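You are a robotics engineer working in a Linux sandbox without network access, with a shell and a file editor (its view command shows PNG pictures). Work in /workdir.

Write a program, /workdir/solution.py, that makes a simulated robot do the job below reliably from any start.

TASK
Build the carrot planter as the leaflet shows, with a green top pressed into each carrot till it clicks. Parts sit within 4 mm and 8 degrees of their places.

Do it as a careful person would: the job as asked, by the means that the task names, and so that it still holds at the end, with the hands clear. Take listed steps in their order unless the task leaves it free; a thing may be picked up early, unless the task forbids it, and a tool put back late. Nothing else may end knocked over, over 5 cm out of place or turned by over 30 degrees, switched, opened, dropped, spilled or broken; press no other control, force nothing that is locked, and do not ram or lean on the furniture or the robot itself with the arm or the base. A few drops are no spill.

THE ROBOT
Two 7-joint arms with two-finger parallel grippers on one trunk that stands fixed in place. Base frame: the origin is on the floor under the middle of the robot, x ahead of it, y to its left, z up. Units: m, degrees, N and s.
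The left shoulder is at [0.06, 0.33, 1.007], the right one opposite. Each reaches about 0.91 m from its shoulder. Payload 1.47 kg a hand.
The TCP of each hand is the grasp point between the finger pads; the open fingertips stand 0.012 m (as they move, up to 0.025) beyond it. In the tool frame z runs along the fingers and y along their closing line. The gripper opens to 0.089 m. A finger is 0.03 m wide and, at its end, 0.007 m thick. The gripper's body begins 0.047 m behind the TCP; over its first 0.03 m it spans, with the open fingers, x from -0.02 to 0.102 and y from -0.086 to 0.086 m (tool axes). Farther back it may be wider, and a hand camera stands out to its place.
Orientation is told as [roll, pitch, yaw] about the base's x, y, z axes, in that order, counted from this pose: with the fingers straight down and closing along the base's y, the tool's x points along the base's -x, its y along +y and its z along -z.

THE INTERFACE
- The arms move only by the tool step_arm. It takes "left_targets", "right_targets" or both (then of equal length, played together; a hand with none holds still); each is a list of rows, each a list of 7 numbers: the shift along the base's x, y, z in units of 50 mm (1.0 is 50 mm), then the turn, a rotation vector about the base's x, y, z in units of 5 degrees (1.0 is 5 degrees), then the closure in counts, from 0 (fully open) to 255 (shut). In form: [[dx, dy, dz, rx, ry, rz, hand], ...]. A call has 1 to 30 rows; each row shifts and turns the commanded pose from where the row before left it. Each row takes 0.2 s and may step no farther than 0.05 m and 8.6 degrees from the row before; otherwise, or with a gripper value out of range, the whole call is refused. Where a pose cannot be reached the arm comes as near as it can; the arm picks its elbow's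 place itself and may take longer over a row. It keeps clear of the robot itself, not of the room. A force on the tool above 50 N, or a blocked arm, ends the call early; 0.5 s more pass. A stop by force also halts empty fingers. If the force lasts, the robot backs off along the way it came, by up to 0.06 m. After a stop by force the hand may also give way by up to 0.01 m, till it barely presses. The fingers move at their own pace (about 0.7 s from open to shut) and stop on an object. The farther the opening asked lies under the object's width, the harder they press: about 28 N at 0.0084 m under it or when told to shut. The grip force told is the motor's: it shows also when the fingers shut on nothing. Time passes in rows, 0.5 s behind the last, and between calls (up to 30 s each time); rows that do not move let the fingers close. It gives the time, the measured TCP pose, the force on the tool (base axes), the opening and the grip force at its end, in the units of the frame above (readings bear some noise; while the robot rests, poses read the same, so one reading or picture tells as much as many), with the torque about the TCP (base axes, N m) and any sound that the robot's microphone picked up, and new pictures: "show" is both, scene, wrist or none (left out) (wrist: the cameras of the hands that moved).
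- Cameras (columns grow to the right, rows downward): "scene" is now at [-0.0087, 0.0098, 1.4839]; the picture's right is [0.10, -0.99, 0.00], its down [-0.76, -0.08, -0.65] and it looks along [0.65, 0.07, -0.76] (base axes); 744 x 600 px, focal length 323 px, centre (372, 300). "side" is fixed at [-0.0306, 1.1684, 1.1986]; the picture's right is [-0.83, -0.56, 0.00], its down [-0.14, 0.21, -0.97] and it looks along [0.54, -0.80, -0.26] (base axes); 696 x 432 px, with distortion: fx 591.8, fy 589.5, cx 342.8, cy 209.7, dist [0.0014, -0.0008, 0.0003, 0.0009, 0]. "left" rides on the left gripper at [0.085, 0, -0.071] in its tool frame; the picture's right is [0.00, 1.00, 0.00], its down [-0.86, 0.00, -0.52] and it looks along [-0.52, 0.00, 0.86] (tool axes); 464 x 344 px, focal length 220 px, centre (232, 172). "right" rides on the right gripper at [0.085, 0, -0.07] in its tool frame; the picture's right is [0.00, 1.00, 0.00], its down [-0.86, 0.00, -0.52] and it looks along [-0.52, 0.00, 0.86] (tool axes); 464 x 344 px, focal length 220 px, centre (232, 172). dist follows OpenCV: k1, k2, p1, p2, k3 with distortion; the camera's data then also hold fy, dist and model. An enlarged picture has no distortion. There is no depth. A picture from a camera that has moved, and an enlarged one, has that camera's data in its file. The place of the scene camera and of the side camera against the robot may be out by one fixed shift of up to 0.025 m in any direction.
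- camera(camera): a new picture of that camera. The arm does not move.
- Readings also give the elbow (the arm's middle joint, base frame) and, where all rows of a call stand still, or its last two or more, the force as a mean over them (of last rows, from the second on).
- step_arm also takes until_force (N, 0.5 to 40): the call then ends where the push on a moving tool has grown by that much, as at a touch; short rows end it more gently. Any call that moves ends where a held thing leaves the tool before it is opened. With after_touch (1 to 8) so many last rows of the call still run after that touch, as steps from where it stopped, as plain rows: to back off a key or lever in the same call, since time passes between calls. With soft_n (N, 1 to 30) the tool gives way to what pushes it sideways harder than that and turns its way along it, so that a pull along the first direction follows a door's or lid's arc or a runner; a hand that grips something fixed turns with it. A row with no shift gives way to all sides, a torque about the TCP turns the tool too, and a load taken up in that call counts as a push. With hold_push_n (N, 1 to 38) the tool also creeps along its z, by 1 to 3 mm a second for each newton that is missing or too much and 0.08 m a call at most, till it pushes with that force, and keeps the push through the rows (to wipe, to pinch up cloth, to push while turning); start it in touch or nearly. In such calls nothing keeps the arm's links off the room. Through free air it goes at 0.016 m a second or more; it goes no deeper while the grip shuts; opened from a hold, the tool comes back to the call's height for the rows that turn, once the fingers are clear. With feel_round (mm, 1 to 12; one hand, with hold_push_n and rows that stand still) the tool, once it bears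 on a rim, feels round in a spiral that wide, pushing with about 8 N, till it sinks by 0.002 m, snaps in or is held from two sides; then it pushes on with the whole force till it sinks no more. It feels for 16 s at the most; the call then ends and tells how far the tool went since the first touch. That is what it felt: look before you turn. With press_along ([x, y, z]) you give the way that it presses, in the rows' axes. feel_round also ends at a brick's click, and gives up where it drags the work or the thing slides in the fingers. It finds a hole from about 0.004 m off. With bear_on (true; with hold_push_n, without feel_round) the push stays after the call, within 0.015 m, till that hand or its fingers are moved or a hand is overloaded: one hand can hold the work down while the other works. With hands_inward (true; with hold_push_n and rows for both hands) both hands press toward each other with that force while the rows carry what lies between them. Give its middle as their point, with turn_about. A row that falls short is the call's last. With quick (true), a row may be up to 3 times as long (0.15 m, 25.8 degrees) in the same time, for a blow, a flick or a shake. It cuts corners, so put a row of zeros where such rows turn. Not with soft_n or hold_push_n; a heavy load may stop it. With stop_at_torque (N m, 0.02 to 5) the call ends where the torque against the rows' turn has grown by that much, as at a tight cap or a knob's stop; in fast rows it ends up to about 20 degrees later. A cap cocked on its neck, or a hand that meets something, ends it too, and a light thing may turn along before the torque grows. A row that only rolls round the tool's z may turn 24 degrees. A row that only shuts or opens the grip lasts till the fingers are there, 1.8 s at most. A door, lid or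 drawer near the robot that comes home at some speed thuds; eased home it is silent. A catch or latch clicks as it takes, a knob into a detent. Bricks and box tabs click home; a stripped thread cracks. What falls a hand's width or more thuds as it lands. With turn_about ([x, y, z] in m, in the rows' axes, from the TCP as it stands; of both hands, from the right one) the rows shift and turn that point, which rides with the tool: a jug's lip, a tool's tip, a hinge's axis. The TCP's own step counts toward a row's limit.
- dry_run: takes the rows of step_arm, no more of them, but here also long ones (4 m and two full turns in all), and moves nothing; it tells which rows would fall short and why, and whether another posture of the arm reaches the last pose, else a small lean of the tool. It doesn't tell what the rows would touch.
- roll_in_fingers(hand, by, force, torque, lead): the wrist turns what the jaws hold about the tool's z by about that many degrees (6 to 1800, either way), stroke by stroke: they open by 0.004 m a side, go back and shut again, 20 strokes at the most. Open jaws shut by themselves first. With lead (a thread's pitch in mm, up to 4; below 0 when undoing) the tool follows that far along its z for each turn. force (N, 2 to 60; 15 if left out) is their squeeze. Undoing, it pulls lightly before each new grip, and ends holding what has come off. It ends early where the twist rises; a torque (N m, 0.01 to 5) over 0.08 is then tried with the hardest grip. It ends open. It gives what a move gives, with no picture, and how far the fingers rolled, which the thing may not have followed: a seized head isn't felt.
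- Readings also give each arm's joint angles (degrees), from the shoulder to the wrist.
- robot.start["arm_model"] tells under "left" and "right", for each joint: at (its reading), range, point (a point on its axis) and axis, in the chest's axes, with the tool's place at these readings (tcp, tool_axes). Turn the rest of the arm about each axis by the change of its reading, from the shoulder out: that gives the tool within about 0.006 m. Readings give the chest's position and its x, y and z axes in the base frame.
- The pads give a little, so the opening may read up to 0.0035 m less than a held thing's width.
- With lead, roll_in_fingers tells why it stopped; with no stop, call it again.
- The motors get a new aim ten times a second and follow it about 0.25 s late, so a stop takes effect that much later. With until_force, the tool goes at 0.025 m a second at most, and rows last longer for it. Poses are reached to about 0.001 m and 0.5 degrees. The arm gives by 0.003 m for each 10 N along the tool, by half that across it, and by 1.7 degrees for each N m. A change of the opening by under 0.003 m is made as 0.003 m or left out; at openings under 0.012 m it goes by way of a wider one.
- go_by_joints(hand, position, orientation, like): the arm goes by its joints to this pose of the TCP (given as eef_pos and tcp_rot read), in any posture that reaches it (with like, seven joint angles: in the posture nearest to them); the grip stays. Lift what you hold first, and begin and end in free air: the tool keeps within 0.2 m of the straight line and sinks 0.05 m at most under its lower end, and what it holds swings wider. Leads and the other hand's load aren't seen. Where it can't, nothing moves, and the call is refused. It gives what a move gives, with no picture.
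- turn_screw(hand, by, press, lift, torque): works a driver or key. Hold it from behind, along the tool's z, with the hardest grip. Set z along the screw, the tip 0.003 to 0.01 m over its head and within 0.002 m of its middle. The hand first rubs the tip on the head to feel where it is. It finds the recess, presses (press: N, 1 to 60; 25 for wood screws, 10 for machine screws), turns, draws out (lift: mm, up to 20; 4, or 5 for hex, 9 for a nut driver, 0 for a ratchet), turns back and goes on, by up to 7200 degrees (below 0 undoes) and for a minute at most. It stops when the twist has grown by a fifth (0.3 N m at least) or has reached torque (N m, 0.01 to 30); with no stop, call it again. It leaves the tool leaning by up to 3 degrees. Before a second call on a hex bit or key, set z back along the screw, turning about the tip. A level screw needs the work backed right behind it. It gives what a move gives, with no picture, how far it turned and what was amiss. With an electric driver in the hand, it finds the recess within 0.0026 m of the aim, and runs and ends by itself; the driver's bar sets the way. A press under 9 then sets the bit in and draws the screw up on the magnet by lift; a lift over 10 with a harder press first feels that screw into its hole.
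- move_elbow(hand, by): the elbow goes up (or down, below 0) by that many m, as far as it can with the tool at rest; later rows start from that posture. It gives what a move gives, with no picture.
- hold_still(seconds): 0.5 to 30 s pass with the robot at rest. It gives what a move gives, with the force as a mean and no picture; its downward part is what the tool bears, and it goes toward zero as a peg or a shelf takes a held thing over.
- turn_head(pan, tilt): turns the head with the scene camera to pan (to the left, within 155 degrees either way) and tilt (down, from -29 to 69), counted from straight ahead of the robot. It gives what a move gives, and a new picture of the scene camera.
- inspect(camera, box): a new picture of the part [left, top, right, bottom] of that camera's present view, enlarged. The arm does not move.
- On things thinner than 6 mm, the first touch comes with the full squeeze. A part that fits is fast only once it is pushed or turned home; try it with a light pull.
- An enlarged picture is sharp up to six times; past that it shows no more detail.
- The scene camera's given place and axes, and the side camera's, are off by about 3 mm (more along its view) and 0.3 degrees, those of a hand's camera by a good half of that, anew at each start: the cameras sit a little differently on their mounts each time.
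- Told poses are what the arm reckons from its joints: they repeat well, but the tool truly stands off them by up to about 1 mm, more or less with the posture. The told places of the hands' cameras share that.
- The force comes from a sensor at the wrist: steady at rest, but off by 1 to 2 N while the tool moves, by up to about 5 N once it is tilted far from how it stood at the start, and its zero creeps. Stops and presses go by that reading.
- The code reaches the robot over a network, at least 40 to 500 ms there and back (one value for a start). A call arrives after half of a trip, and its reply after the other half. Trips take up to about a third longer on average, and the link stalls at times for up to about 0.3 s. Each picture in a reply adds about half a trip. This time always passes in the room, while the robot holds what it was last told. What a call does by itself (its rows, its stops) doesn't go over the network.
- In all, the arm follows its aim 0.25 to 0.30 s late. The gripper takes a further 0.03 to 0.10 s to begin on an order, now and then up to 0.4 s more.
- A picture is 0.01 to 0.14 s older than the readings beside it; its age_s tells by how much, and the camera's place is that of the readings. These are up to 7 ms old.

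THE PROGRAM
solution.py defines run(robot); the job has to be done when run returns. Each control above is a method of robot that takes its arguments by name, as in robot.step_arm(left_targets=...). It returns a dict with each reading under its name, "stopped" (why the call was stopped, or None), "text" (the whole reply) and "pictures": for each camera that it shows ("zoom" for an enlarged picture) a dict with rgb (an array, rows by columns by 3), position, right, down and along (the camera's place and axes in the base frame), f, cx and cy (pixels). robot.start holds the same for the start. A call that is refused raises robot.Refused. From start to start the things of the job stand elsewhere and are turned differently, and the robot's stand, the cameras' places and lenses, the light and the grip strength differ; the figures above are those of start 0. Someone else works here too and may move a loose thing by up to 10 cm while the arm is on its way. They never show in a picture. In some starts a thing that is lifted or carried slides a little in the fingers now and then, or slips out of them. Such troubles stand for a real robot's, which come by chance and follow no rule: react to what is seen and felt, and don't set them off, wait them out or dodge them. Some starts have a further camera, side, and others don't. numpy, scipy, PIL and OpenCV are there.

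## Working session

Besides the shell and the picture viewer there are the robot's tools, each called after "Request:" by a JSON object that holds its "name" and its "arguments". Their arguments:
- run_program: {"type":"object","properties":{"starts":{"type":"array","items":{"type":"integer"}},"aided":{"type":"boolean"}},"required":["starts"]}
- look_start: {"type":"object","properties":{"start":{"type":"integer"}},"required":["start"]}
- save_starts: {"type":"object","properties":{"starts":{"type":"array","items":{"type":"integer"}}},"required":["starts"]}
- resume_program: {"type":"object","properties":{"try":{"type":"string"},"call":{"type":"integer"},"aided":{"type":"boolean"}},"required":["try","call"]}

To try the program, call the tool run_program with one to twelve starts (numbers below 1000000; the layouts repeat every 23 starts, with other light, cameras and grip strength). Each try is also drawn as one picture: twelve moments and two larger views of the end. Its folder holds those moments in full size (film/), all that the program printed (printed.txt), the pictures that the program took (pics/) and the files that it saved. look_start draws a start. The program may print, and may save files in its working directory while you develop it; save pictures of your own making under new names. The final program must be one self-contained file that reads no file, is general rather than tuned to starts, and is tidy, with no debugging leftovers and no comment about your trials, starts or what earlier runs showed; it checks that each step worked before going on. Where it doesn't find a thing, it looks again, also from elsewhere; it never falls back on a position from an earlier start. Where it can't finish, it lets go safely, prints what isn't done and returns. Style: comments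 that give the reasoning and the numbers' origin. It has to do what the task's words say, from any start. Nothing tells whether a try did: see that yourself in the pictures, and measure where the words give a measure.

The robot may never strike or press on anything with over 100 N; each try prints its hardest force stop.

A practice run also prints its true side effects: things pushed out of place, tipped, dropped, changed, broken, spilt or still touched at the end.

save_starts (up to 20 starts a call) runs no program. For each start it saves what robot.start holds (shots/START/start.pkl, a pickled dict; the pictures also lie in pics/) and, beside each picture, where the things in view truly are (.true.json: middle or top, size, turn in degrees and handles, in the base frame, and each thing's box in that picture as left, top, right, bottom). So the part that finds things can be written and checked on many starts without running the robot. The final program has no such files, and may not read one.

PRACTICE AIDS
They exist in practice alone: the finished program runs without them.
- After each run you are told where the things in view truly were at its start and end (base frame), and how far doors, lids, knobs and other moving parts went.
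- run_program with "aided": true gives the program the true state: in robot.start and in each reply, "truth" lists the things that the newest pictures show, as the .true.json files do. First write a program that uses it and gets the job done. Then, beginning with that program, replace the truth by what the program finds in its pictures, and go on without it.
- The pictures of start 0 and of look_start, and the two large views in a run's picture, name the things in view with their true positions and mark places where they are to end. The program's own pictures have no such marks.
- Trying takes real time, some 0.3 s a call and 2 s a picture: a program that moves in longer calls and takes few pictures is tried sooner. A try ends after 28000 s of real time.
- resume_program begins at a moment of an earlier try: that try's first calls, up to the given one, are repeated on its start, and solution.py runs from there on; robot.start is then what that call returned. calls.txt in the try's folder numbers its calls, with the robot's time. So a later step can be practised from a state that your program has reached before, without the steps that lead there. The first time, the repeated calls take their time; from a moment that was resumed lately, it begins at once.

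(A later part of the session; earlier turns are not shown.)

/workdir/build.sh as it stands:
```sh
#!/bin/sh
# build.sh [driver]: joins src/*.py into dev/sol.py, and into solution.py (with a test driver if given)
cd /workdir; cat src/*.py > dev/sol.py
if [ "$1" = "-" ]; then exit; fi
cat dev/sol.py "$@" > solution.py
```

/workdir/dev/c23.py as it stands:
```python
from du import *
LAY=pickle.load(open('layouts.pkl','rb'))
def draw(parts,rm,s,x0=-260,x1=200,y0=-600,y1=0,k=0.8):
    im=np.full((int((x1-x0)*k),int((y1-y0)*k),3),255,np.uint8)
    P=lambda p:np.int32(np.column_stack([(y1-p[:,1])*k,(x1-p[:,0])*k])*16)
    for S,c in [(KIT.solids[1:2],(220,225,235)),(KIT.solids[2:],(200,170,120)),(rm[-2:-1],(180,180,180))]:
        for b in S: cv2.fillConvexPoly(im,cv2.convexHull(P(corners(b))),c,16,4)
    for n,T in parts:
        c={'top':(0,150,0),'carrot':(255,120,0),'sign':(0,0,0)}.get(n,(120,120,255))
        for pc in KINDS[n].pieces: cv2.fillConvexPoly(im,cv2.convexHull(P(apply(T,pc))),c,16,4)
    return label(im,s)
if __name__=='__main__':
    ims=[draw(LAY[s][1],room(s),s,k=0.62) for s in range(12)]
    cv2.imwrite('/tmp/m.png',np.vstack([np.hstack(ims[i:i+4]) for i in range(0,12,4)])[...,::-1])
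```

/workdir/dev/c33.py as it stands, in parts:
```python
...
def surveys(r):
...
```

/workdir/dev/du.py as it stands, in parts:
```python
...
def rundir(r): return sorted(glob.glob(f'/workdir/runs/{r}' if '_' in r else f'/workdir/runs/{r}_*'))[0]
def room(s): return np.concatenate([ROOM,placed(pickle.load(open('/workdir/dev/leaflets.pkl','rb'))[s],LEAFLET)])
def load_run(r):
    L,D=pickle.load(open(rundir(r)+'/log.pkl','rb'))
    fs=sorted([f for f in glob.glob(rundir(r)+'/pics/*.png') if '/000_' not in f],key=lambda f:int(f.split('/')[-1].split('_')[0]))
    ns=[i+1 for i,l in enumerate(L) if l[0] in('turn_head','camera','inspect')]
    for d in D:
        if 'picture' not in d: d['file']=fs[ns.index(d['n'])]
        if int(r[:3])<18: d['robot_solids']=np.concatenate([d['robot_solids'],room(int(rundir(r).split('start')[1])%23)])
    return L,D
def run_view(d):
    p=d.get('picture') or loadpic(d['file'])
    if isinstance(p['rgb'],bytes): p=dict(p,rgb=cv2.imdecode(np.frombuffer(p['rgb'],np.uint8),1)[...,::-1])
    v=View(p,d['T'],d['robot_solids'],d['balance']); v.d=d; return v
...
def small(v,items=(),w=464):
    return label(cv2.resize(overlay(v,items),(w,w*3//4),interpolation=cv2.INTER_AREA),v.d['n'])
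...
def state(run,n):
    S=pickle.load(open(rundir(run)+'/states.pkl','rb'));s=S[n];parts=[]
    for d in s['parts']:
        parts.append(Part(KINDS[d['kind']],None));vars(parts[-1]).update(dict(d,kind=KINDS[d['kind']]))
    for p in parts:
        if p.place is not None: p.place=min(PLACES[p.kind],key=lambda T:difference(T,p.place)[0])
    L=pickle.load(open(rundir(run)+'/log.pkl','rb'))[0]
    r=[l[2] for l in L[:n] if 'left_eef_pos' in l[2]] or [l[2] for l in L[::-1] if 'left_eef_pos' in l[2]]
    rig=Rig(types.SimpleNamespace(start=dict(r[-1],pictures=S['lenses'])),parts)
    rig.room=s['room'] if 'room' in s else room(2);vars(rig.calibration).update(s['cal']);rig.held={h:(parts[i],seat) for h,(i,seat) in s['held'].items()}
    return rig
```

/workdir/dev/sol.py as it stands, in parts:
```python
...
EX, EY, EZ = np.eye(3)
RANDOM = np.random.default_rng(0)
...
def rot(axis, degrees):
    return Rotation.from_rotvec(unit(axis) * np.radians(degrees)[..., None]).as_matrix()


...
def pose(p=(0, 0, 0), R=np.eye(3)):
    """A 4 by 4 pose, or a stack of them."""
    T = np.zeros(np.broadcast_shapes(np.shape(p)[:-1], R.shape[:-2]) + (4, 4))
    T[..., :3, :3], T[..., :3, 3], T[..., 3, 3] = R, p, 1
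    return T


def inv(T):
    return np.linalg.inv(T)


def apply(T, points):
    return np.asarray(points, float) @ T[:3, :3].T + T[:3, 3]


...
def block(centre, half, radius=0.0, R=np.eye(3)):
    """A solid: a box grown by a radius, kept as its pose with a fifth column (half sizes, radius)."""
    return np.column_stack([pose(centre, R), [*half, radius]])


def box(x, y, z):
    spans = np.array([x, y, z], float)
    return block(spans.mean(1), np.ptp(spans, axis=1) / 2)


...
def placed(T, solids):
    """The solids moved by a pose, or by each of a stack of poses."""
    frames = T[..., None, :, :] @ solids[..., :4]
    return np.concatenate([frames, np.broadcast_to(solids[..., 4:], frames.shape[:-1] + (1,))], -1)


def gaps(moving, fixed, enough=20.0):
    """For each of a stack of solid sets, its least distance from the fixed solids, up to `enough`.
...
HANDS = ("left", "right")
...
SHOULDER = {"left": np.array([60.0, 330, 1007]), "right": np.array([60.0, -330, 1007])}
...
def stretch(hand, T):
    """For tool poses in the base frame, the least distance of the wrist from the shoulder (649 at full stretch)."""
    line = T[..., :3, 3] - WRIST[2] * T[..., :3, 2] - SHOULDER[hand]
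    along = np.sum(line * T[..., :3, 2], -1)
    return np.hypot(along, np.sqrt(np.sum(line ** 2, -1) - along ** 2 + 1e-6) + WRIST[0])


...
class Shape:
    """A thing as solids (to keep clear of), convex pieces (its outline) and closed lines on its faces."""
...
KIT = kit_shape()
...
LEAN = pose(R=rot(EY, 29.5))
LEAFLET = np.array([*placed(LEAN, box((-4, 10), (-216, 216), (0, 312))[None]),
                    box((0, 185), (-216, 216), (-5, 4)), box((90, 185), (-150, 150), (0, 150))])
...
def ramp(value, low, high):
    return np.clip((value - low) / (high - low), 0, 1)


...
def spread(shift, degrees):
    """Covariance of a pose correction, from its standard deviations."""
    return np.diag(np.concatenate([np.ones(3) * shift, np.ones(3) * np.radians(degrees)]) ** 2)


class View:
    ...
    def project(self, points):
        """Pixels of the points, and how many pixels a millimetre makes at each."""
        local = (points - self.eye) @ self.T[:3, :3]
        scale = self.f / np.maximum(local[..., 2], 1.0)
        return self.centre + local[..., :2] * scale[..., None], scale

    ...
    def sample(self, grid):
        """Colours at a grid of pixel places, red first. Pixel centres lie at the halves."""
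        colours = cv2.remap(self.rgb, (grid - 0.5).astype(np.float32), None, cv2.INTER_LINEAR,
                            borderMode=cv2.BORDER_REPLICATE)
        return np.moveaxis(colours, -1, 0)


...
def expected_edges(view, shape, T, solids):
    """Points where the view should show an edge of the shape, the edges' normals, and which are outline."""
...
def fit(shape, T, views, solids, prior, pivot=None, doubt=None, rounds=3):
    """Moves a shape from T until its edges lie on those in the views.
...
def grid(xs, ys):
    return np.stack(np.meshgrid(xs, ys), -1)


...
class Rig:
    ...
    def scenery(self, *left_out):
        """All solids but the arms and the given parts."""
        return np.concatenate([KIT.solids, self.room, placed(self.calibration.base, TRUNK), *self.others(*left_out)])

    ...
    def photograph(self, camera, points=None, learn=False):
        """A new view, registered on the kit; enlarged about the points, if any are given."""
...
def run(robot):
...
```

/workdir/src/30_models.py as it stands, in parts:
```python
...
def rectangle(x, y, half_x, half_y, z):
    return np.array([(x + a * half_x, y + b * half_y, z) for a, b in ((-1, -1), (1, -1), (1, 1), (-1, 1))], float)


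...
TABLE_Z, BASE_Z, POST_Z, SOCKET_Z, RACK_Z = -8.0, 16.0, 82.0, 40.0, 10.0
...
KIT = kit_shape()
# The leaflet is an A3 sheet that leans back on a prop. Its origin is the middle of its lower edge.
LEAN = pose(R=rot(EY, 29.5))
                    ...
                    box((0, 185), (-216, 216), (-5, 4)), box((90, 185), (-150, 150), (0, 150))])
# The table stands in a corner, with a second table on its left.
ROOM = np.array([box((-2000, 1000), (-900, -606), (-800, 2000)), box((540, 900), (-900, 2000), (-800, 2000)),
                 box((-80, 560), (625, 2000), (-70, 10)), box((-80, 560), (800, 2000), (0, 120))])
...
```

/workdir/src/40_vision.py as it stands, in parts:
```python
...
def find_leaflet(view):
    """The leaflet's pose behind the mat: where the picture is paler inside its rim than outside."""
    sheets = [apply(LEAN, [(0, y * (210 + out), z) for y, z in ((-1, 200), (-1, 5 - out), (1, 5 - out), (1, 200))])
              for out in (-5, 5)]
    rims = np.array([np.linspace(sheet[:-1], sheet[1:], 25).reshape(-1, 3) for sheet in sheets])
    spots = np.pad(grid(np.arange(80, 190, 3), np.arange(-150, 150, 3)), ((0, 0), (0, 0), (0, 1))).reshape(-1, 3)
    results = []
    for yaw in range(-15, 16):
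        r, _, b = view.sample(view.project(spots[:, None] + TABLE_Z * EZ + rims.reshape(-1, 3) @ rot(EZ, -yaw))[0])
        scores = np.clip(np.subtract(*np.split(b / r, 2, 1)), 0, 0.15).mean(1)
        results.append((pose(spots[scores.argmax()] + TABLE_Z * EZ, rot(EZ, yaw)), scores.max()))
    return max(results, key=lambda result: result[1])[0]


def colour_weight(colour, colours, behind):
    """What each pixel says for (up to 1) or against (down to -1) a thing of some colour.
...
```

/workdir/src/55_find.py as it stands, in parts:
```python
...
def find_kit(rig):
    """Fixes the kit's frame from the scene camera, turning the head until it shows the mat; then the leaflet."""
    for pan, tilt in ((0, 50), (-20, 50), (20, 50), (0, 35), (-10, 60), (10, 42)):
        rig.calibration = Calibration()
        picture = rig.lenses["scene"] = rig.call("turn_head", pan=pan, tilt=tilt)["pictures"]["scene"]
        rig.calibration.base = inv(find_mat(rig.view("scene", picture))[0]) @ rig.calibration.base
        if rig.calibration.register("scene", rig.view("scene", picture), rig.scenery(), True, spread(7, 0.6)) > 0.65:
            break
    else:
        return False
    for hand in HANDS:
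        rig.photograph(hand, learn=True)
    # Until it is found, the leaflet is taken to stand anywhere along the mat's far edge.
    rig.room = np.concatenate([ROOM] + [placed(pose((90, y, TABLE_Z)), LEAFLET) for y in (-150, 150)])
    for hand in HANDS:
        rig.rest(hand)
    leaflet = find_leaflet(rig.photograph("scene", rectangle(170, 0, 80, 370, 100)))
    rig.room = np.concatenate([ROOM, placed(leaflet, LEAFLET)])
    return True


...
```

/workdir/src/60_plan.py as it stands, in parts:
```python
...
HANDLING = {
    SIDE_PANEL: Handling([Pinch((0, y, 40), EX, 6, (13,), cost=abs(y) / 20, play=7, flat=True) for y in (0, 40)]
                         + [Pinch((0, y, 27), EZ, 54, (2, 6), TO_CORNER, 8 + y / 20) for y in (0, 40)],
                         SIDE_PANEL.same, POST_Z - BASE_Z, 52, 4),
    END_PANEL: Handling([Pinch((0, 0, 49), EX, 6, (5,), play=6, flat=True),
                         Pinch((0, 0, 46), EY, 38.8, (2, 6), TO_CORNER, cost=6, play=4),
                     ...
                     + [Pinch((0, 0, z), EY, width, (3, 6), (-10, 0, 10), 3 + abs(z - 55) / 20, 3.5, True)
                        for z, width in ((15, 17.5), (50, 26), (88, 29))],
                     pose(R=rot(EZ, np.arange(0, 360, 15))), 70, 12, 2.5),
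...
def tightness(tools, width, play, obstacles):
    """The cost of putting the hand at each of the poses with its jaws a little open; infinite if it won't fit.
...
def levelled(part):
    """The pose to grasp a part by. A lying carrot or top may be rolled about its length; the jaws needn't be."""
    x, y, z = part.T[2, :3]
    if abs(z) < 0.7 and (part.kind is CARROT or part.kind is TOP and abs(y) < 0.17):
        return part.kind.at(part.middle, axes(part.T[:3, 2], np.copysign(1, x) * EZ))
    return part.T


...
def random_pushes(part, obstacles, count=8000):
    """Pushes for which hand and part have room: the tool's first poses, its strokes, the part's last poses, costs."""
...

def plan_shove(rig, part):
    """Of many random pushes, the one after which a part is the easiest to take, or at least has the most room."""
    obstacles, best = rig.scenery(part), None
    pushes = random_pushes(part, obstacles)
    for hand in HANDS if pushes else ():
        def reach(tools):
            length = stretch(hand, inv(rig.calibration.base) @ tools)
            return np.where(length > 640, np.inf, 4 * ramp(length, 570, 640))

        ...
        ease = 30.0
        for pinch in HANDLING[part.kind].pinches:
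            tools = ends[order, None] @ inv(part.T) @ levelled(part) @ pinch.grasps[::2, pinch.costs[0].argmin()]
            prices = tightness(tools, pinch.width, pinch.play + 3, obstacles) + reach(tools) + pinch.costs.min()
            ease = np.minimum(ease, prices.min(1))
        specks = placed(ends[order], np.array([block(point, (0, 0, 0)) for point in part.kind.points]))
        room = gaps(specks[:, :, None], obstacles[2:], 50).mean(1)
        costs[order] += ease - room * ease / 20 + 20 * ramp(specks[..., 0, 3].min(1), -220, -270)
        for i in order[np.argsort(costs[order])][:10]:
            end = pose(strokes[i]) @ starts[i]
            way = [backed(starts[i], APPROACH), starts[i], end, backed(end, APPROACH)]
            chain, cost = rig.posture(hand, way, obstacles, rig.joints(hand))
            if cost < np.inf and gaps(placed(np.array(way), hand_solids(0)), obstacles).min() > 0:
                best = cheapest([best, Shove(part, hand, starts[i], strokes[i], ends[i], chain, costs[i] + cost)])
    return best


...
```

```bash
cd /workdir; sed -n 1,247p src/40_vision.py
```

```text
# ----------------------------------------------------------------------------------------------------------
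# Seeing: shapes are laid over the edges in the pictures
# ----------------------------------------------------------------------------------------------------------

def spread(shift, degrees):
    """Covariance of a pose correction, from its standard deviations."""
    return np.diag(np.concatenate([np.ones(3) * shift, np.ones(3) * np.radians(degrees)]) ** 2)


class View:
    """A picture with its camera's pose (x right, y down, z ahead) and the solids of room and robot."""

    def __init__(self, picture, T, cover, balance=1.0):
        self.rgb = cv2.GaussianBlur(np.asarray(picture["rgb"] * balance, np.float32), (0, 0), 0.8) + 1
        self.f, self.centre = picture["f"], np.array([picture["cx"], picture["cy"]])
        self.size = np.array(self.rgb.shape[1::-1])
        self.T, self.cover = T, cover

    @property
    def eye(self):
        return self.T[:3, 3]

    def project(self, points):
        """Pixels of the points, and how many pixels a millimetre makes at each."""
        local = (points - self.eye) @ self.T[:3, :3]
        scale = self.f / np.maximum(local[..., 2], 1.0)
        return self.centre + local[..., :2] * scale[..., None], scale

    def sparse(self):
        """Every other pixel: colours, rays, and how far each gets to room or robot, table, mat and wood."""
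        pixels = grid(*[np.arange(1, size, 2) for size in self.size])
        rays = unit((pixels.reshape(-1, 2) - self.centre) / self.f @ self.T[:3, :2].T + self.T[:3, 2])
        groups = [self.cover] + np.split(KIT.solids, [1, 2])
        return self.sample(pixels), rays, [first_hit(self.eye, rays, group) for group in groups]

    def holds(self, pixels):
        return np.all((pixels > 4) & (pixels < self.size - 4), -1)

    def shows(self, points, solids):
        return self.holds(self.project(points)[0]) & ~hidden(points, self.eye, np.concatenate([solids, self.cover]))

    def sample(self, grid):
        """Colours at a grid of pixel places, red first. Pixel centres lie at the halves."""
        colours = cv2.remap(self.rgb, (grid - 0.5).astype(np.float32), None, cv2.INTER_LINEAR,
                            borderMode=cv2.BORDER_REPLICATE)
        return np.moveaxis(colours, -1, 0)


def outlines(view, shape, T):
    """For each convex piece, the corners on its outline and their pixels."""
    for piece in shape.pieces:
        points = apply(T, piece)
        pixels = view.project(points)[0]
        order = cv2.convexHull(pixels.astype(np.float32), returnPoints=False)[:, 0]
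        yield points[order], pixels[order]


def expected_edges(view, shape, T, solids):
    """Points where the view should show an edge of the shape, the edges' normals, and which are outline."""
    marks = shape.marks @ T[:3, :3].T
    marks[:, 0] += T[:3, 3]
    marks = marks[np.sum(unit(view.eye - marks[:, 0]) * marks[:, 2], 1) > 0.2]
    points, tangents = [marks[:, 0]], [marks[:, 1]]
    loops = list(outlines(view, shape, T))
    for loop, pixels in loops:
        lengths = np.linalg.norm(np.roll(pixels, -1, 0) - pixels, axis=1) + 1e-9
        ends = np.cumsum(lengths)
        arc = np.arange(2, ends[-1], max(4, 1.2 * view.project(loop)[1].mean(), ends[-1] / 240))
        i = np.searchsorted(ends, arc)
        sides = (np.roll(loop, -1, 0) - loop)[i]
        along = loop[i] + sides * (1 - (ends[i] - arc) / lengths[i])[:, None]
        outer, spots = np.ones(len(i), bool), view.project(along)[0]
        for _, other in loops:
            if other is not pixels:
                normals = unit((np.roll(other, -1, 0) - other)[:, ::-1] * (1, -1))
                outer &= (spots @ normals.T - np.sum(other * normals, 1)).max(1) > 1.5
        points.append(along[outer])
        tangents.append(unit(sides[outer]))
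    points, tangents = np.vstack(points), np.vstack(tangents)
    seen = np.flatnonzero(view.shows(points, solids))
    seen = seen[::len(seen) // 700 + 1]
    direction = view.project(points[seen] + 0.1 * tangents[seen])[0] - view.project(points[seen])[0]
    return points[seen], unit(direction[:, ::-1] * (1, -1)), seen >= len(marks)


def found_edges(view, pixels, normals, reach, colour, coloured):
    """The strongest colour steps across each expected edge: their offsets in pixels and strengths (0 to 1).

    `coloured` tells, from 0 to 1, how far a step has to lead out of the given colour in order to count.
    """
    offsets = np.arange(-reach - 4, reach + 4.1, 0.5)
    grid = pixels[:, None] + offsets[:, None] * normals[:, None]
    sideways = (normals[:, ::-1] * (1, -1))[:, None]
    profile = sum(view.sample(grid + k * sideways) for k in (-1.5, 0, 1.5)) / 3
    step = np.linalg.norm(np.roll(profile, -2, 2) - np.roll(profile, 2, 2), axis=0)
    grain = 3 + 1.5 * np.percentile(step, 30)
    before, after = np.roll(step, 1, 1), np.roll(step, -1, 1)
    strength = ((step >= before) & (step > after)) * np.maximum(0, 1 - grain / (step + 1e-6))
    if np.any(coloured):
        member = colour(*profile)
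        inside = np.maximum(np.roll(member, 4, 1), np.roll(member, 8, 1))
        outside = np.minimum(np.roll(member, -4, 1), np.roll(member, -8, 1))
        strength *= 1 - coloured[:, None] * (1 - ramp(inside - outside, 0, 0.6))
    strength[:, np.abs(offsets) > reach] = 0
    exact = offsets + 0.25 * (before - after) / np.minimum(before - 2 * step + after, -1e-3)
    best = np.argsort(-strength, 1)[:, :int(3 + reach / 8)]
    return np.take_along_axis(exact, best, 1), np.take_along_axis(strength, best, 1)


def fit(shape, T, views, solids, prior, pivot=None, doubt=None, rounds=3):
    """Moves a shape from T until its edges lie on those in the views.

    `prior` is the covariance of the correction about `pivot`, and `doubt` how widely to search, if that is
    less. Since a neighbouring edge is easily taken for the right one, many first guesses are followed and
    the one that explains the most edges wins. Returns the pose, its covariance, and the share of the
    expected edges that were found.
    """
    pivot = apply(T, shape.middle) if pivot is None else pivot
    doubt = prior if doubt is None else doubt
    stiffness, total, share, covariance = inv(prior), np.zeros(6), 0.0, prior
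    # Orange and green stand out against everything; white is also the leaflet's colour.
    trust = {CARROT: 1.0, TOP: 1.0, SIDE_PANEL: 0.4, END_PANEL: 0.4}.get(shape, 0.0)
    for _ in range(rounds):
        slopes, offsets, strengths, noise = [], [], [], []
        for view in views:
            points, normals, outline = expected_edges(view, shape, T, solids)
            if len(points) < 6:
                continue
            pixels, scale = view.project(points)
            depthwise = -np.sum(normals * (pixels - view.centre), 1) / view.f
            shift = scale[:, None] * np.column_stack([normals, depthwise]) @ view.T[:3, :3].T
            slope = np.hstack([shift, np.cross(points - pivot, shift)])
            reach = int(np.clip(4 + 3 * np.sqrt(np.sum(slope @ doubt * slope, 1)).mean(), 5, 72))
            offset, strength = found_edges(view, pixels, normals, reach, trust and shape.colours[0], trust * outline)
            padding = ((0, 0), (0, 12 - offset.shape[1]))
            slopes.append(slope)
            offsets.append(np.pad(offset, padding))
            strengths.append(np.pad(strength, padding))
            noise.append(np.hypot(0.7, 0.2 * scale))
        if not slopes:
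            return T, covariance, 0.0
        slope, offset, strength, noise = map(np.concatenate, (slopes, offsets, strengths, noise))
        used = max(1, np.count_nonzero(strength.any(0)))
        offset, strength = offset[:, :used], strength[:, :used]
        play = np.sqrt(np.sum(slope @ doubt * slope, 1))
        count = int(np.clip(8 * np.mean(play / noise), 4, 80))
        steps = np.random.default_rng(0).normal(size=(count, 6)) @ np.linalg.cholesky(doubt).T
        steps[0] = 0
        for narrowing in (0.7, 0.5, 0.35, 0.25, 0.15, 0.08, 0.03, 0, 0):
            width = np.hypot(narrowing * play, noise)
            miss = offset - (steps @ slope.T)[..., None]
            match = strength / (1 + (miss / width[:, None]) ** 2 / 3) ** 2
            nearest = match.argmax(2)[..., None]
            miss, match = (np.take_along_axis(a, nearest, 2)[..., 0] for a in (miss, match))
            # Neighbouring points err together, so each counts for a third of a measurement.
            weight = match / width ** 2 / 3
            normal = (slope.T * weight[:, None]) @ slope + stiffness
            pull = (weight * miss) @ slope - (total + steps) @ stiffness
            steps += np.linalg.solve(normal, pull[..., None])[..., 0]
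        best = np.argmax(match.sum(1) - 0.5 * np.sum((total + steps) @ stiffness * (total + steps), 1))
        T = pose(pivot) @ nudge(steps[best]) @ pose(-pivot) @ T
        pivot, total = pivot + steps[best, :3], total + steps[best]
        covariance, share = inv(normal[best]), np.mean(match[best] > 0.2)
        doubt = doubt / (25 if share > 0.6 else 3) + covariance
    return T, covariance, share


class Calibration:
    """Where the robot stands in the kit's frame and how its cameras sit, as one Kalman filter.

    The starting errors are the stated ones: up to 25 mm for the scene camera, about 2 mm for the hands'.
    """

    def __init__(self):
        self.base = inv(pose((650, 60, 748)))
        self.mounts = {camera: np.eye(4) for camera in CAMERAS}
        sizes = [spread((200, 200, 3), (0.03, 0.03, 20)), spread(12, 0.4), spread(2, 0.2), spread(2, 0.2)]
        self.covariance = np.diag(np.concatenate([np.diag(size) for size in sizes]))
        self.wood = {camera: WOOD[None] for camera in CAMERAS}

    def balance(self, camera):
        """The gains that give the kit's wood its usual colour, leaving out what was overexposed."""
        seen = self.wood[camera]
        return WOOD / np.median(seen[seen[:, 0] <= max(250, np.percentile(seen[:, 0], 15))], 0)

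    def learn_colour(self, camera, view, solids):
        spots = np.vstack([RANDOM.uniform((x - a, y - b, z), (x + a, y + b, z), (int(a * b / 30), 3))
                           for x, y, a, b, z in BLOCKS])
        colours, before = view.sample(view.project(spots)[0][None])[:, 0].T, self.balance(camera)
        self.wood[camera] = np.vstack([self.wood[camera], colours[view.shows(spots, solids)] / before])
        view.rgb *= self.balance(camera) / before

    def camera_pose(self, camera, picture):
        told = pose(1000 * np.array(picture["position"]), axes(picture["along"], picture["right"]))
        return self.base @ told @ self.mounts[camera]

    def register(self, camera, view, solids, learn=False, doubt=None):
        """Corrects the view's pose by the kit's edges in it and returns the share of them that was found.

        With `learn` the filter takes the correction in.
        """
        effect = np.zeros((6, 24))
        effect[:, :6] = np.eye(6)
        effect[:3, 3:6] = np.cross(np.eye(3), view.eye).T
        i = 6 + 6 * CAMERAS.index(camera)
        effect[:, i:i + 6] = np.kron(np.eye(2), view.T[:3, :3])
        # An arm stands off its told pose by up to 1 mm, differently in each posture.
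        prior = effect @ self.covariance @ effect.T + (spread(0.3, 0.03) if camera == "scene" else spread(0.5, 0.08))
        seen, covariance, share = fit(KIT, np.eye(4), [view], solids, prior, view.eye, doubt, 4 if learn else 2)
        if share > 0.5:
            corrected = inv(seen) @ view.T
            change = np.concatenate([corrected[:3, 3] - view.eye, Rotation.from_matrix(seen[:3, :3].T).as_rotvec()])
            view.T = corrected
            if learn:
                self.learn_colour(camera, view, solids)
                gain = self.covariance @ effect.T @ inv(prior)
                self.covariance = self.covariance - gain @ (prior - covariance) @ gain.T
                steps = (gain @ change).reshape(4, 6)
                self.base = nudge(steps[0]) @ self.base
                for name, step in zip(CAMERAS, steps[1:]):
                    self.mounts[name] = self.mounts[name] @ nudge(step)
        return share


def grid(xs, ys):
    return np.stack(np.meshgrid(xs, ys), -1)


def find_mat(view):
    """The kit's rough pose, from the pattern that the bluish mat makes among the wood; and how well it matched."""
    plane = np.pad(grid(np.arange(-600, 500, 4.0), np.arange(-900, 900, 4.0)), ((0, 0), (0, 0), (0, 1)))
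    r, _, b = view.sample(view.project(plane)[0])
    bluish = np.clip(6 * (b - r) / (b + r + 10) + 0.3, -1, 1)
    bluish *= view.shows(plane.reshape(-1, 3), ROOM[:0]).reshape(bluish.shape)
    window, results = plane[90:-90, 55:-70], []
    for yaw in range(-25, 26):
        local = window.reshape(-1, 3) @ rot(EZ, yaw)
        mat, table = (np.all(np.abs(local[:, :2] - s[:2, 3]) < s[:2, 4], 1) for s in (MAT, TABLE))
        mat[mat] = ~hidden(local[mat], view.eye @ rot(EZ, yaw), KIT.solids)
        pattern = (2.0 * mat - table).reshape(window.shape[:2])
        scores = cv2.matchTemplate(bluish.astype(np.float32), pattern.astype(np.float32), cv2.TM_CCORR_NORMED)
        row, column = np.unravel_index(scores.argmax(), scores.shape)
        results.append((pose(plane[row, column] - window[0, 0], rot(EZ, yaw)), scores.max()))
    return max(results, key=lambda result: result[1])
```

```bash
cd /workdir/dev; sed -n 1,25p c33.py; cat > c52.py <<'E'
from c33 import *
HW=float(os.environ.get('HW',210))
SHEET=Shape(LEAFLET,[],[(apply(LEAN,[(0,-HW,0),(0,HW,0),(0,HW,297),(0,-HW,297)]),-LEAN[:3,0])]);SHEET.middle=np.zeros(3)
ims=[]
for r in sys.argv[1:]:
    L,S=surveys(r); ds=S[0]; V=[run_view(d) for d in ds]
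    rm=V[0].cover[4:7]; T=rm[1][:,:4]@inv(LEAFLET[1][:,:4])
    for v in V: v.cover=np.delete(v.cover,[4,5,6],0)
    T1,_,s1=fit(SHEET,T,V,KIT.solids,spread((6,6,0.01),(0.01,0.01,1.5)))
    T2,_,s2=fit(SHEET,T,V,KIT.solids,spread((6,6,3),(0.01,1,1.5)),rounds=4)
    f=lambda X:(X[:3,3].round(1),Rotation.from_matrix(X[:3,:3]).as_euler('xyz',degrees=True).round(1)[1:])
    print(r[4:],*f(T),'|',*f(inv(T)@T1),round(s1,2),'|',*f(inv(T)@T2),round(s2,2))
    if r==sys.argv[1]:
        for v in V:
            if len(expected_edges(v,SHEET,T2,KIT.solids)[0])>25: ims.append(small(v,[(SHEET,T2)],w=464))
cv2.imwrite('/tmp/m.png',np.hstack(ims[:2]+ims[-2:-1])[...,::-1])
E
sed -i '1i import os' c52.py; python c52.py 027_start24 027_start23 027_start25 027_start27 027_start28 027_start32 027_start34 026_start26 026_start29 026_start30 026_start31 026_start33 026_start35 | sed 's/  */ /g'
```

```text
# regression: search in recorded surveys
from du import *
import sol
def surveys(r):
    L,D=load_run(r); out=[];cur=[]
    for d in D:
        c=L[d['n']-1][0]
        if c=='camera' and d['n']>4: cur.append(d)
        elif cur and c=='inspect' and d['camera']=='scene':
            cur.append(d)
            if sum(x['camera']=='scene' for x in cur)==3: out.append(cur);cur=[]
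        else: cur=[]
    return L,out
def truths(L,ds,kind):
    P=[]
    for d in ds:
        th=L[d['n']-1][2].get('truth') or []
        for t in (th['things'] if isinstance(th,dict) else th):
            if NAMES.get(t['name']) is kind: P.append(apply(ds[-1]['base'],1000*np.array(t['centre'])))
    return np.array(P)
if __name__=='__main__':
  kind=KINDS[sys.argv[1]]
  for r in sys.argv[2:]:
    L,S=surveys(r); print(r,end=' ')
    for ds in S:
start24 [122. 39. -8.] [ 0. -4.] | [9.7 4.3 0. ] [-0. -0.7] 0.67 | [7.7 4.6 5.5] [ 0.6 -0.8] 0.91
start23 [116. -30. -8.] [0. 1.] | [1.9 0.3 0. ] [-0. 0.8] 0.85 | [0.1 1. 5.4] [0.6 0.7] 0.98
start25 [104. -12. -8.] [0. 1.] | [ 1.5 -0.3 0. ] [-0. -0.7] 0.65 | [-0.7 0.7 5.8] [ 0.8 -0.8] 0.95
start27 [116. -30. -8.] [0. 1.] | [4.4 1.1 0. ] [-0. 0.4] 0.73 | [2.6 2. 5.6] [0.7 0.1] 1.0
start28 [116. 21. -8.] [ 0. -5.] | [ 4.5 -0.6 0. ] [-0. 1.2] 0.73 | [ 2.4 -0.6 5.6] [0.7 1.2] 1.0
start32 [128. 39. -8.] [ 0. -6.] | [5.3 1. 0. ] [-0. -1.4] 0.72 | [3.1 1.4 5.6] [ 0.4 -1.5] 0.98
start34 [113. 30. -8.] [0. 0.] | [ 1. -1.6 0. ] [-0. 0.9] 0.67 | [-0.9 -1.4 5.7] [0.5 0.9] 0.98
start26 [128. -48. -8.] [ 0. -2.] | [6.2 0.7 0. ] [-0. 0.2] 0.69 | [4. 1.6 5.8] [0.6 0.2] 0.98
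start29 [101. 66. -8.] [ 0. -1.] | [ 3.9 -5.2 0. ] [-0. 1.9] 0.75 | [ 2.1 -5.3 5.8] [0.6 1.7] 0.96
start30 [125. 21. -8.] [ 0. -4.] | [ 3.9 -1.2 0. ] [-0. 1.3] 0.74 | [ 2. -0.7 5.6] [0.6 1.1] 0.99
start31 [113. 0. -8.] [0. 0.] | [ 1. -0.2 0. ] [-0. -0.3] 0.73 | [-1.2 0.7 5.8] [ 0.6 -0.3] 0.98
start33 [125. 111. -8.] [ 0. -5.] | [ 6.1 -0.4 0. ] [-0. 1.1] 0.77 | [ 4.4 -1. 5.6] [0.6 0.9] 0.99
start35 [122. -39. -8.] [0. 3.] | [ 4.3 -4.5 0. ] [-0. 1.7] 0.72 | [ 2.3 -2.8 5.6] [0.2 1.6] 0.97
```

View /tmp/m.png

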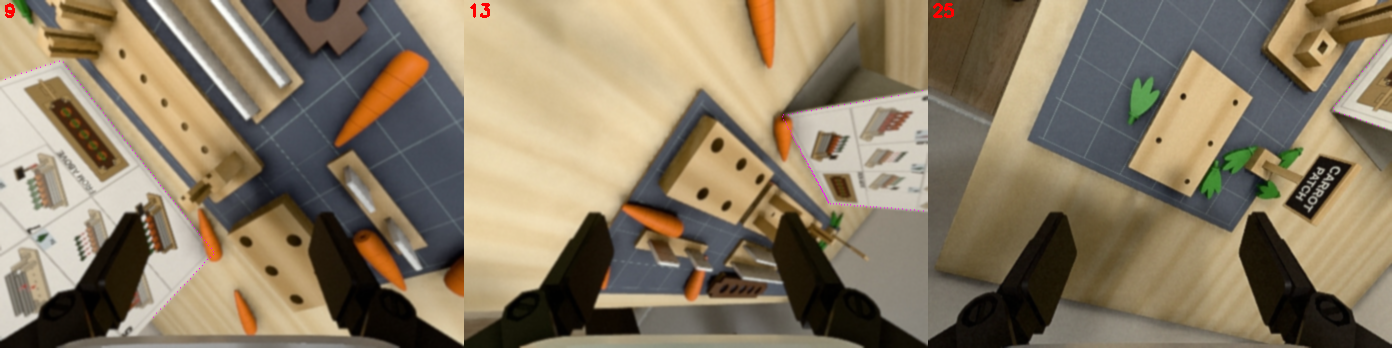

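```bash
cd /workdir/dev; cat > c53.py <<'E'
from c33 import *
LEAN=pose(R=rot(EY,30))
def sheet(hw,z0,z1):
    S=Shape(LEAFLET,[],[(apply(LEAN,[(0,-hw,z0),(0,hw,z0),(0,hw,z1),(0,-hw,z1)]),-LEAN[:3,0])]);S.middle=np.zeros(3);return S
r='027_start24';L,S=surveys(r); ds=S[0]; V=[run_view(d) for d in ds]
rm=V[0].cover[4:7]; T=rm[1][:,:4]@inv(LEAFLET[1][:,:4])
for v in V: v.cover=np.delete(v.cover,[4,5,6],0)
SH=sheet(210,6.5,303.5)
T1,_,s1=fit(SH,T,V,KIT.solids,spread((7,7,0.01),(0.01,0.01,1.5)));print(T1[:3,3],s1)
L,D=load_run(r); ims=[]
for n,y0 in ((312,150),(318,130),(359,-20)):
    v=run_view([d for d in D if d['n']==n][0])
    g=grid(np.arange(y0+80,y0,-0.2),np.arange(40,-15,-0.2)); P=np.pad(g,((0,0),(0,0),(1,0)))
    im=np.moveaxis(v.sample(v.project(apply(T1@LEAN,P))[0]),0,-1).clip(0,255).astype(np.uint8).copy()
    for z in (0,5,10): im[int((40-z)*5),::6]=(255,0,255)
    for y in (205,210,215):
        if y<y0+80: im[::6,int((y0+80-y)*5)]=(255,0,255)
    ims.append(im)
cv2.imwrite('/tmp/m.png',np.hstack(ims)[...,::-1])
E
python c53.py
```

```text
[126.63  43.36  -8.  ] 0.9099616858237548
```

View /tmp/m.png

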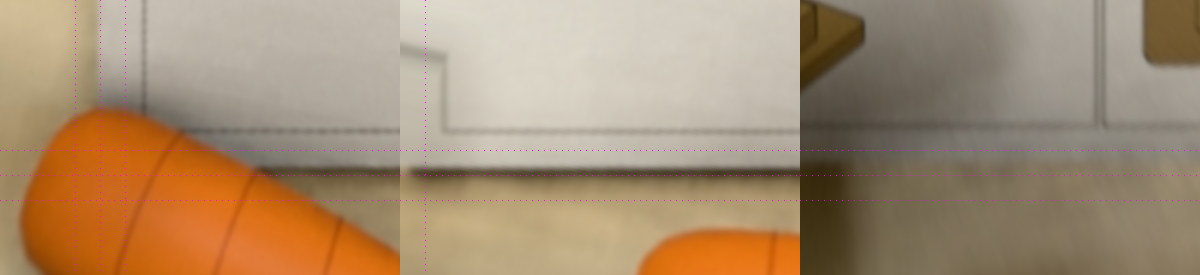

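```bash
cd /workdir/dev; cat > c54.py <<'E'
from c33 import *
LEAN=pose(R=rot(EY,30))
def sheet(hw,z0,z1):
    S=Shape(LEAFLET,[],[(apply(LEAN,[(0,-hw,z0),(0,hw,z0),(0,hw,z1),(0,-hw,z1)]),-LEAN[:3,0])]);S.middle=np.zeros(3);return S
SH=sheet(210,6.5,303.5); out={}
for r in sys.argv[1:]:
    L,S=surveys(r); ds=S[0]; V=[run_view(d) for d in ds]
    rm=V[0].cover[4:7]; T=rm[1][:,:4]@inv(LEAFLET[1][:,:4])
    for v in V: v.cover=np.delete(v.cover,[4,5,6],0)
    T1,_,s1=fit(SH,T,V,KIT.solids,spread((7,7,0.01),(0.01,0.01,1.5)))
    d=[d for d in load_run(r)[1] if L[d['n']-1][0]=='inspect'][0]; v=run_view(d); v.cover=np.delete(v.cover,range(4,10),0)
    T2,_,s2=fit(SH,T,[v],KIT.solids,spread((7,7,0.01),(0.01,0.01,1.5)))
    P=[(0,-210,0),(0,210,0)]; out[int(r.split('start')[1])%23]=T1
    print(r,round(s1,2),round(s2,2),(apply(T2,P)-apply(T1,P))[:,:2].ravel().round(1))
pickle.dump(out,open('leaflets2.pkl','wb'))
E
python c54.py 027_start24 027_start23 027_start25 027_start27 027_start28 027_start32 027_start34 026_start26 026_start29 026_start30 026_start31 026_start33 026_start35 | sed 's/  */ /g'
```

```text
027_start24 0.91 0.8 [ 5.8 -1.1 3.5 -0.9]
027_start23 0.98 0.69 [ 0.2 -0. 0.1 -0. ]
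027_start25 0.95 0.7 [ 0.1 -0.1 0.1 -0.1]
027_start27 0.99 0.69 [ 0.2 -0.2 0.1 -0.2]
027_start28 0.99 0.7 [ 0.1 -0.1 0.4 -0.2]
027_start32 0.99 0.7 [-0. -0.2 0.5 -0.2]
027_start34 0.98 0.7 [0.1 0. 0.1 0. ]
026_start26 0.98 0.71 [ 0.4 -0.1 -0.3 -0.1]
026_start29 0.96 0.69 [0. 0.1 0.4 0.1]
026_start30 0.99 0.7 [ 0.3 -0.1 0.2 -0.1]
026_start31 0.98 0.7 [ 0.2 -0. 0.3 -0. ]
026_start33 0.98 0.71 [ 0.2 -0.1 0.1 -0.1]
026_start35 0.97 0.7 [-0.1 0.1 -0.3 0. ]
```

```bash
cd /workdir/dev; cat > c55.py <<'E'
from c33 import *
LEAN=pose(R=rot(EY,30)); TT=pickle.load(open('leaflets2.pkl','rb')); ims=[]
for r in ('027_start24','027_start25'):
    L,D=load_run(r); v=run_view([d for d in D if L[d['n']-1][0]=='inspect'][0]); T1=TT[int(r[-2:])%23]
    g=grid(np.arange(230,-230,-0.8),np.arange(330,-15,-0.8)); P=np.pad(g,((0,0),(0,0),(1,0)))
    im=np.moveaxis(v.sample(v.project(apply(T1@LEAN,P))[0]),0,-1).clip(0,255).astype(np.uint8).copy()
    for z in (6.5,303.5): im[int((330-z)/.8),::6]=(255,0,255)
    ims.append(im)
cv2.imwrite('/tmp/m.png',np.hstack(ims)[...,::-1])
E
python c55.py
```

```text
(no output)
```

View /tmp/m.png

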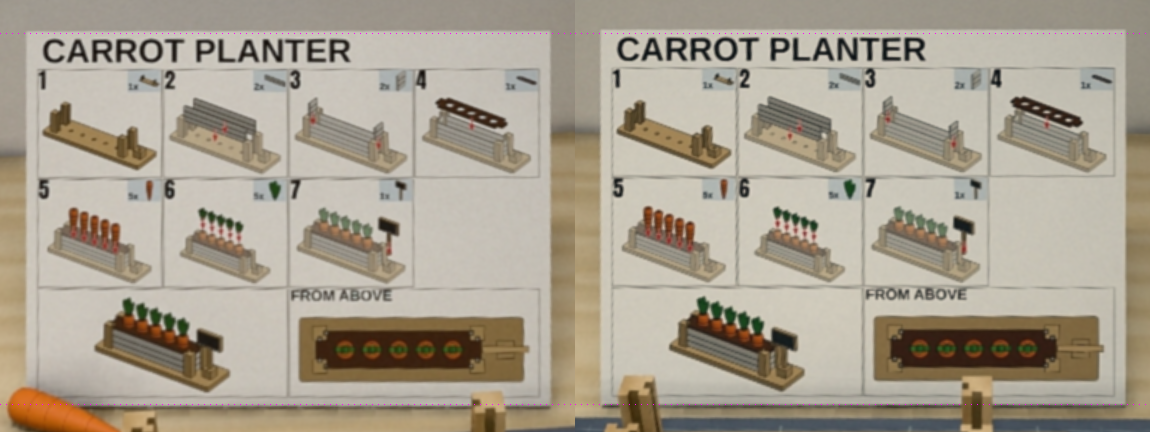

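```bash
cd /workdir; python - <<'E'
def sub(p,old,new):
    s=open(p).read(); assert s.count(old)==1,(p,old); open(p,'w').write(s.replace(old,new))
s=open('src/30_models.py').read()
sub('src/30_models.py',s[s.index('# The leaflet is an A3'):s.index('# The table stands in a corner')],
'''# The leaflet is an A3 card with a printed frame. It leans back on a prop; its origin is on the table below it.
LEAN = pose(R=rot(EY, 30))
LEAFLET = Shape([*placed(LEAN, box((-1.5, 10), (-212, 212), (3, 310))[None]),
                 box((3, 185), (-212, 212), (-5, 4)), box((90, 185), (-150, 150), (0, 150))], [],
                [(apply(LEAN, [(0, -y, low), (0, y, low), (0, y, high), (0, -y, high)]), -LEAN[:3, 0])
                 for y, low, high in ((210, 6.5, 306.5), (201, 14, 275))])
''')
sub('src/40_vision.py','''    return max(results, key=lambda result: result[1])[0]


def colour_weight''','''    rough = max(results, key=lambda result: result[1])[0]
    return fit(LEAFLET, rough, [view], KIT.solids, spread((7, 7, 0.01), (0.01, 0.01, 1.5)), rough[:3, 3])[0]


def colour_weight''')
sub('src/40_vision.py','''    """The leaflet's pose behind the mat: where the picture is paler inside its rim than outside."""''','''    """The leaflet's pose behind the mat: about where the picture is paler inside its rim than outside."""''')
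sub('src/55_find.py','''placed(pose((90, y, TABLE_Z)), LEAFLET) for''','''placed(pose((88, y, TABLE_Z)), LEAFLET.solids) for''')
sub('src/55_find.py','''    leaflet = find_leaflet(rig.photograph("scene", rectangle(170, 0, 80, 370, 100)))
    rig.room = np.concatenate([ROOM, placed(leaflet, LEAFLET)])''','''    rig.room = ROOM
    leaflet = find_leaflet(rig.photograph("scene", rectangle(170, 0, 80, 370, 100)))
    rig.room = np.concatenate([ROOM, placed(leaflet, LEAFLET.solids)])''')
sub('src/60_plan.py','((15, 17.5), (50, 26), (88, 29))','((15, 17.5), (32, 22.5), (50, 26), (88, 29))')
sub('dev/du.py',"leaflets.pkl','rb'))[s],LEAFLET)","leaflets2.pkl','rb'))[s],LEAFLET.solids)")
sub('dev/du.py',"s['room'] if 'room' in s else room(2)","s['room'] if int(run[:3])>27 else room(int(rundir(run).split('start')[1])%23)")
E
./build.sh -; cd dev; cat > c54.py <<'E'
from c33 import *
TT=pickle.load(open('leaflets2.pkl','rb'))
for r in sys.argv[1:]:
    L,D=load_run(r); v=run_view([d for d in D if L[d['n']-1][0]=='inspect'][0]); v.cover=np.delete(v.cover,range(4,10),0)
    P=[(0,-210,0),(0,210,0)]
    print(r[-2:],(apply(find_leaflet(v),P)-apply(TT[int(r.split('start')[1])%23],P))[:,:2].ravel().round(1),end=';')
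E
python c54.py 027_start24 027_start23 027_start25 027_start27 027_start28 027_start32 027_start34 026_start26 026_start29 026_start30 026_start31 026_start33 026_start35 025_start0 025_start1 025_start4| sed 's/  */ /g'; echo; python c51.py
```

```text
24 [-1.6 -0.1 -1.1 -0.2];23 [0.1 0.2 0. 0.2];25 [0.2 0.3 0.4 0.3];27 [0.2 0.1 0.2 0.1];28 [0.1 0.2 0.6 0.1];32 [-0.1 0.2 0.6 0.1];34 [0.1 0.3 0.2 0.3];26 [ 0.6 0.2 -0. 0.2];29 [0. 0.4 0.5 0.5];30 [0.4 0.2 0.5 0.2];31 [0.2 0.3 0.3 0.3];33 [0.3 0.2 0.5 0.2];35 [-0. 0.3 -0.2 0.3];t0 [0. 0.2 0.3 0.2];t1 [0.2 0.3 0.7 0.3];t4 [0.3 0.2 0.4 0.2];
308 [119. 214.   4.] gap to leaflet -1.5 -1.5
   86.0 29 0 inf stretch 0.0 1 no leaflet 153
   15.0 17.5 26 0.6 stretch 599.0 4 no leaflet 64
   32.0 22.5 42 1.1 stretch 594.0 11 no leaflet 109
   50.0 26 29 1.3 stretch 593.0 17 no leaflet 163
   88.0 29 0 inf stretch 0.0 1 no leaflet 250
   True {('left', np.True_, 'ok'): 1, ('left', np.False_, 'ok'): 3}
319 [100. 148.   4.] gap to leaflet 20.0 20.0
   86.0 29 16 0.8 stretch 655.0 0 no leaflet 51
   15.0 17.5 0 inf stretch 0.0 1 no leaflet 20
   32.0 22.5 0 inf stretch 0.0 1 no leaflet 30
   50.0 26 0 inf stretch 0.0 1 no leaflet 45
   88.0 29 40 0.5 stretch 653.0 0 no leaflet 120
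   False {}
330 [ 97. 114.   4.] gap to leaflet 20.0 20.0
   86.0 29 2 6.6 stretch 660.0 0 no leaflet 37
   15.0 17.5 0 inf stretch 0.0 1 no leaflet 12
   32.0 22.5 0 inf stretch 0.0 1 no leaflet 28
   50.0 26 0 inf stretch 0.0 1 no leaflet 44
   88.0 29 10 1.3 stretch 649.0 0 no leaflet 90
   False {}
360 [102.  32.   6.] gap to leaflet 13.3 13.3
   86.0 29 0 inf stretch 0.0 1 no leaflet 58
   15.0 17.5 0 inf stretch 0.0 1 no leaflet 90
   32.0 22.5 0 inf stretch 0.0 1 no leaflet 72
   50.0 26 4 4.9 stretch 667.0 0 no leaflet 93
   88.0 29 0 inf stretch 0.0 1 no leaflet 124
   False {}
```

```bash
cd /workdir; python - <<'E'
def sub(p,old,new):
    s=open(p).read(); assert s.count(old)==1,(p,old); open(p,'w').write(s.replace(old,new))
s=open('src/60_plan.py').read()
sub('src/60_plan.py',s[s.index('def plan_shove'):s.index('        for i in order[np.argsort(costs[order])][:10]:')],
'''def openness(rig, kind, poses, obstacles):
    """How much room a part has on average at each pose. To lie nearer to a shoulder counts a little, too."""
    specks = placed(poses, np.array([block(point, (0, 0, 0)) for point in kind.points]))
    shoulders = apply(rig.calibration.base, list(SHOULDER.values()))
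    return (gaps(specks[:, :, None], obstacles[2:], 50).mean(1)
            - 0.05 * cdist(specks[..., :3, 3].mean(1), shoulders).min(1).clip(min=700))


def plan_shove(rig, part):
    """Of many random pushes, the one after which a part is the easiest to take, or at least lies more openly."""
    obstacles, best = rig.scenery(part), None
    pushes = random_pushes(part, obstacles)
    for hand in HANDS if pushes else ():
        def reach(tools):
            length = stretch(hand, inv(rig.calibration.base) @ tools)
            return np.where(length > 640, np.inf, 4 * ramp(length, 570, 640))

        starts, strokes, ends, costs = pushes
        costs = costs + np.maximum(reach(starts), reach(pose(strokes) @ starts))
        order = RANDOM.permutation(np.flatnonzero(costs < costs.min() + 9))[:150]
        if not len(order):
            continue
        gain = openness(rig, part.kind, ends[order], obstacles) - openness(rig, part.kind, part.T[None], obstacles)
        ease = 35 - 20 * np.tanh(gain / 13)
        for pinch in HANDLING[part.kind].pinches:
            tools = ends[order, None] @ inv(part.T) @ levelled(part) @ pinch.grasps[::2, pinch.costs[0].argmin()]
            prices = tightness(tools, pinch.width, pinch.play + 3, obstacles) + reach(tools) + pinch.costs.min()
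            ease = np.minimum(ease, prices.min(1))
        # No part is to get near the table's front edge.
        front = (ends[order, 0, :3] @ part.kind.points.T).min(1) + ends[order, 0, 3]
        costs[order] += ease + 20 * ramp(front, -220, -270)
''')
E
./build.sh -; cd dev; cat c43.py
```

```text
# plans drop cases: c43.py a KIND
from c9 import *
import os
from c23 import draw
def cases(name): return [c for k in os.environ.get('SET','12') for c in pickle.load(open(f'drops{k}.pkl','rb')) if c[1]==name]
def case_rig(c):
    s,name,i,parts,built=c; rig=fake(LAY[s][0],parts,room(s))
    for p,b in zip(rig.parts,built):
        if b: p.place=min(PLACES[p.kind],key=lambda T:difference(T,p.T)[0])
    part=rig.parts[i]
    return rig,part
if __name__=='__main__':
 for name in sys.argv[2:]:
  ims=[]
  for k,c in enumerate(cases(name)):
    if os.environ.get('ONLY') and str(k) not in os.environ['ONLY'].split(','): continue
    rig,part=case_rig(c); kind=part.kind
    # the others of its kind go in first, if they can
    for q in rig.parts:
        if q.kind is kind and q is not part and q.place is None:
            pl=open_places(rig)[0][1]
            if gaps(placed(pl,kind.solids),part.solids)>0 and gaps(q.solids,part.solids)>19: q.T=q.place=pl
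    im=draw([(p.kind.name,p.T) for p in rig.parts],rig.room,k,-260,100,-420,420,.4); out=[]; t=time.time(); z=part.middle.round(); up=part.T[2,:3].round(1)
    for step in range(6):
        m=choose(rig,kind)
        if not m: out.append('FAIL');break
        out.append(f'sh{m.stroke[:2].round()}' if isinstance(m,Shove) else f"{'*'*(m.place is None)}{m.part.kind.name[0]}{m.pinch.width:.0f}:{m.cost:.0f}")
        m.part.T=m.goal
        if not isinstance(m,Shove) and m.place is not None:
            m.part.T=m.part.place=m.place
            if m.part is part: break
    else: out.append('LOOP')
    bad=out[-1] in('FAIL','LOOP')
    print(f"{k}:"+(f"L{c[0]}{z}{up}" if bad else ''),*out,end=' | ',flush=True)
    if bad: ims.append(im)
  print()
  if ims:
    ims+=[ims[0]*0]*(-len(ims)%3); cv2.imwrite(f'/tmp/f_{name[:3]}.png',np.vstack([np.hstack(ims[i:i+3]) for i in range(0,len(ims),3)])[...,::-1])
```

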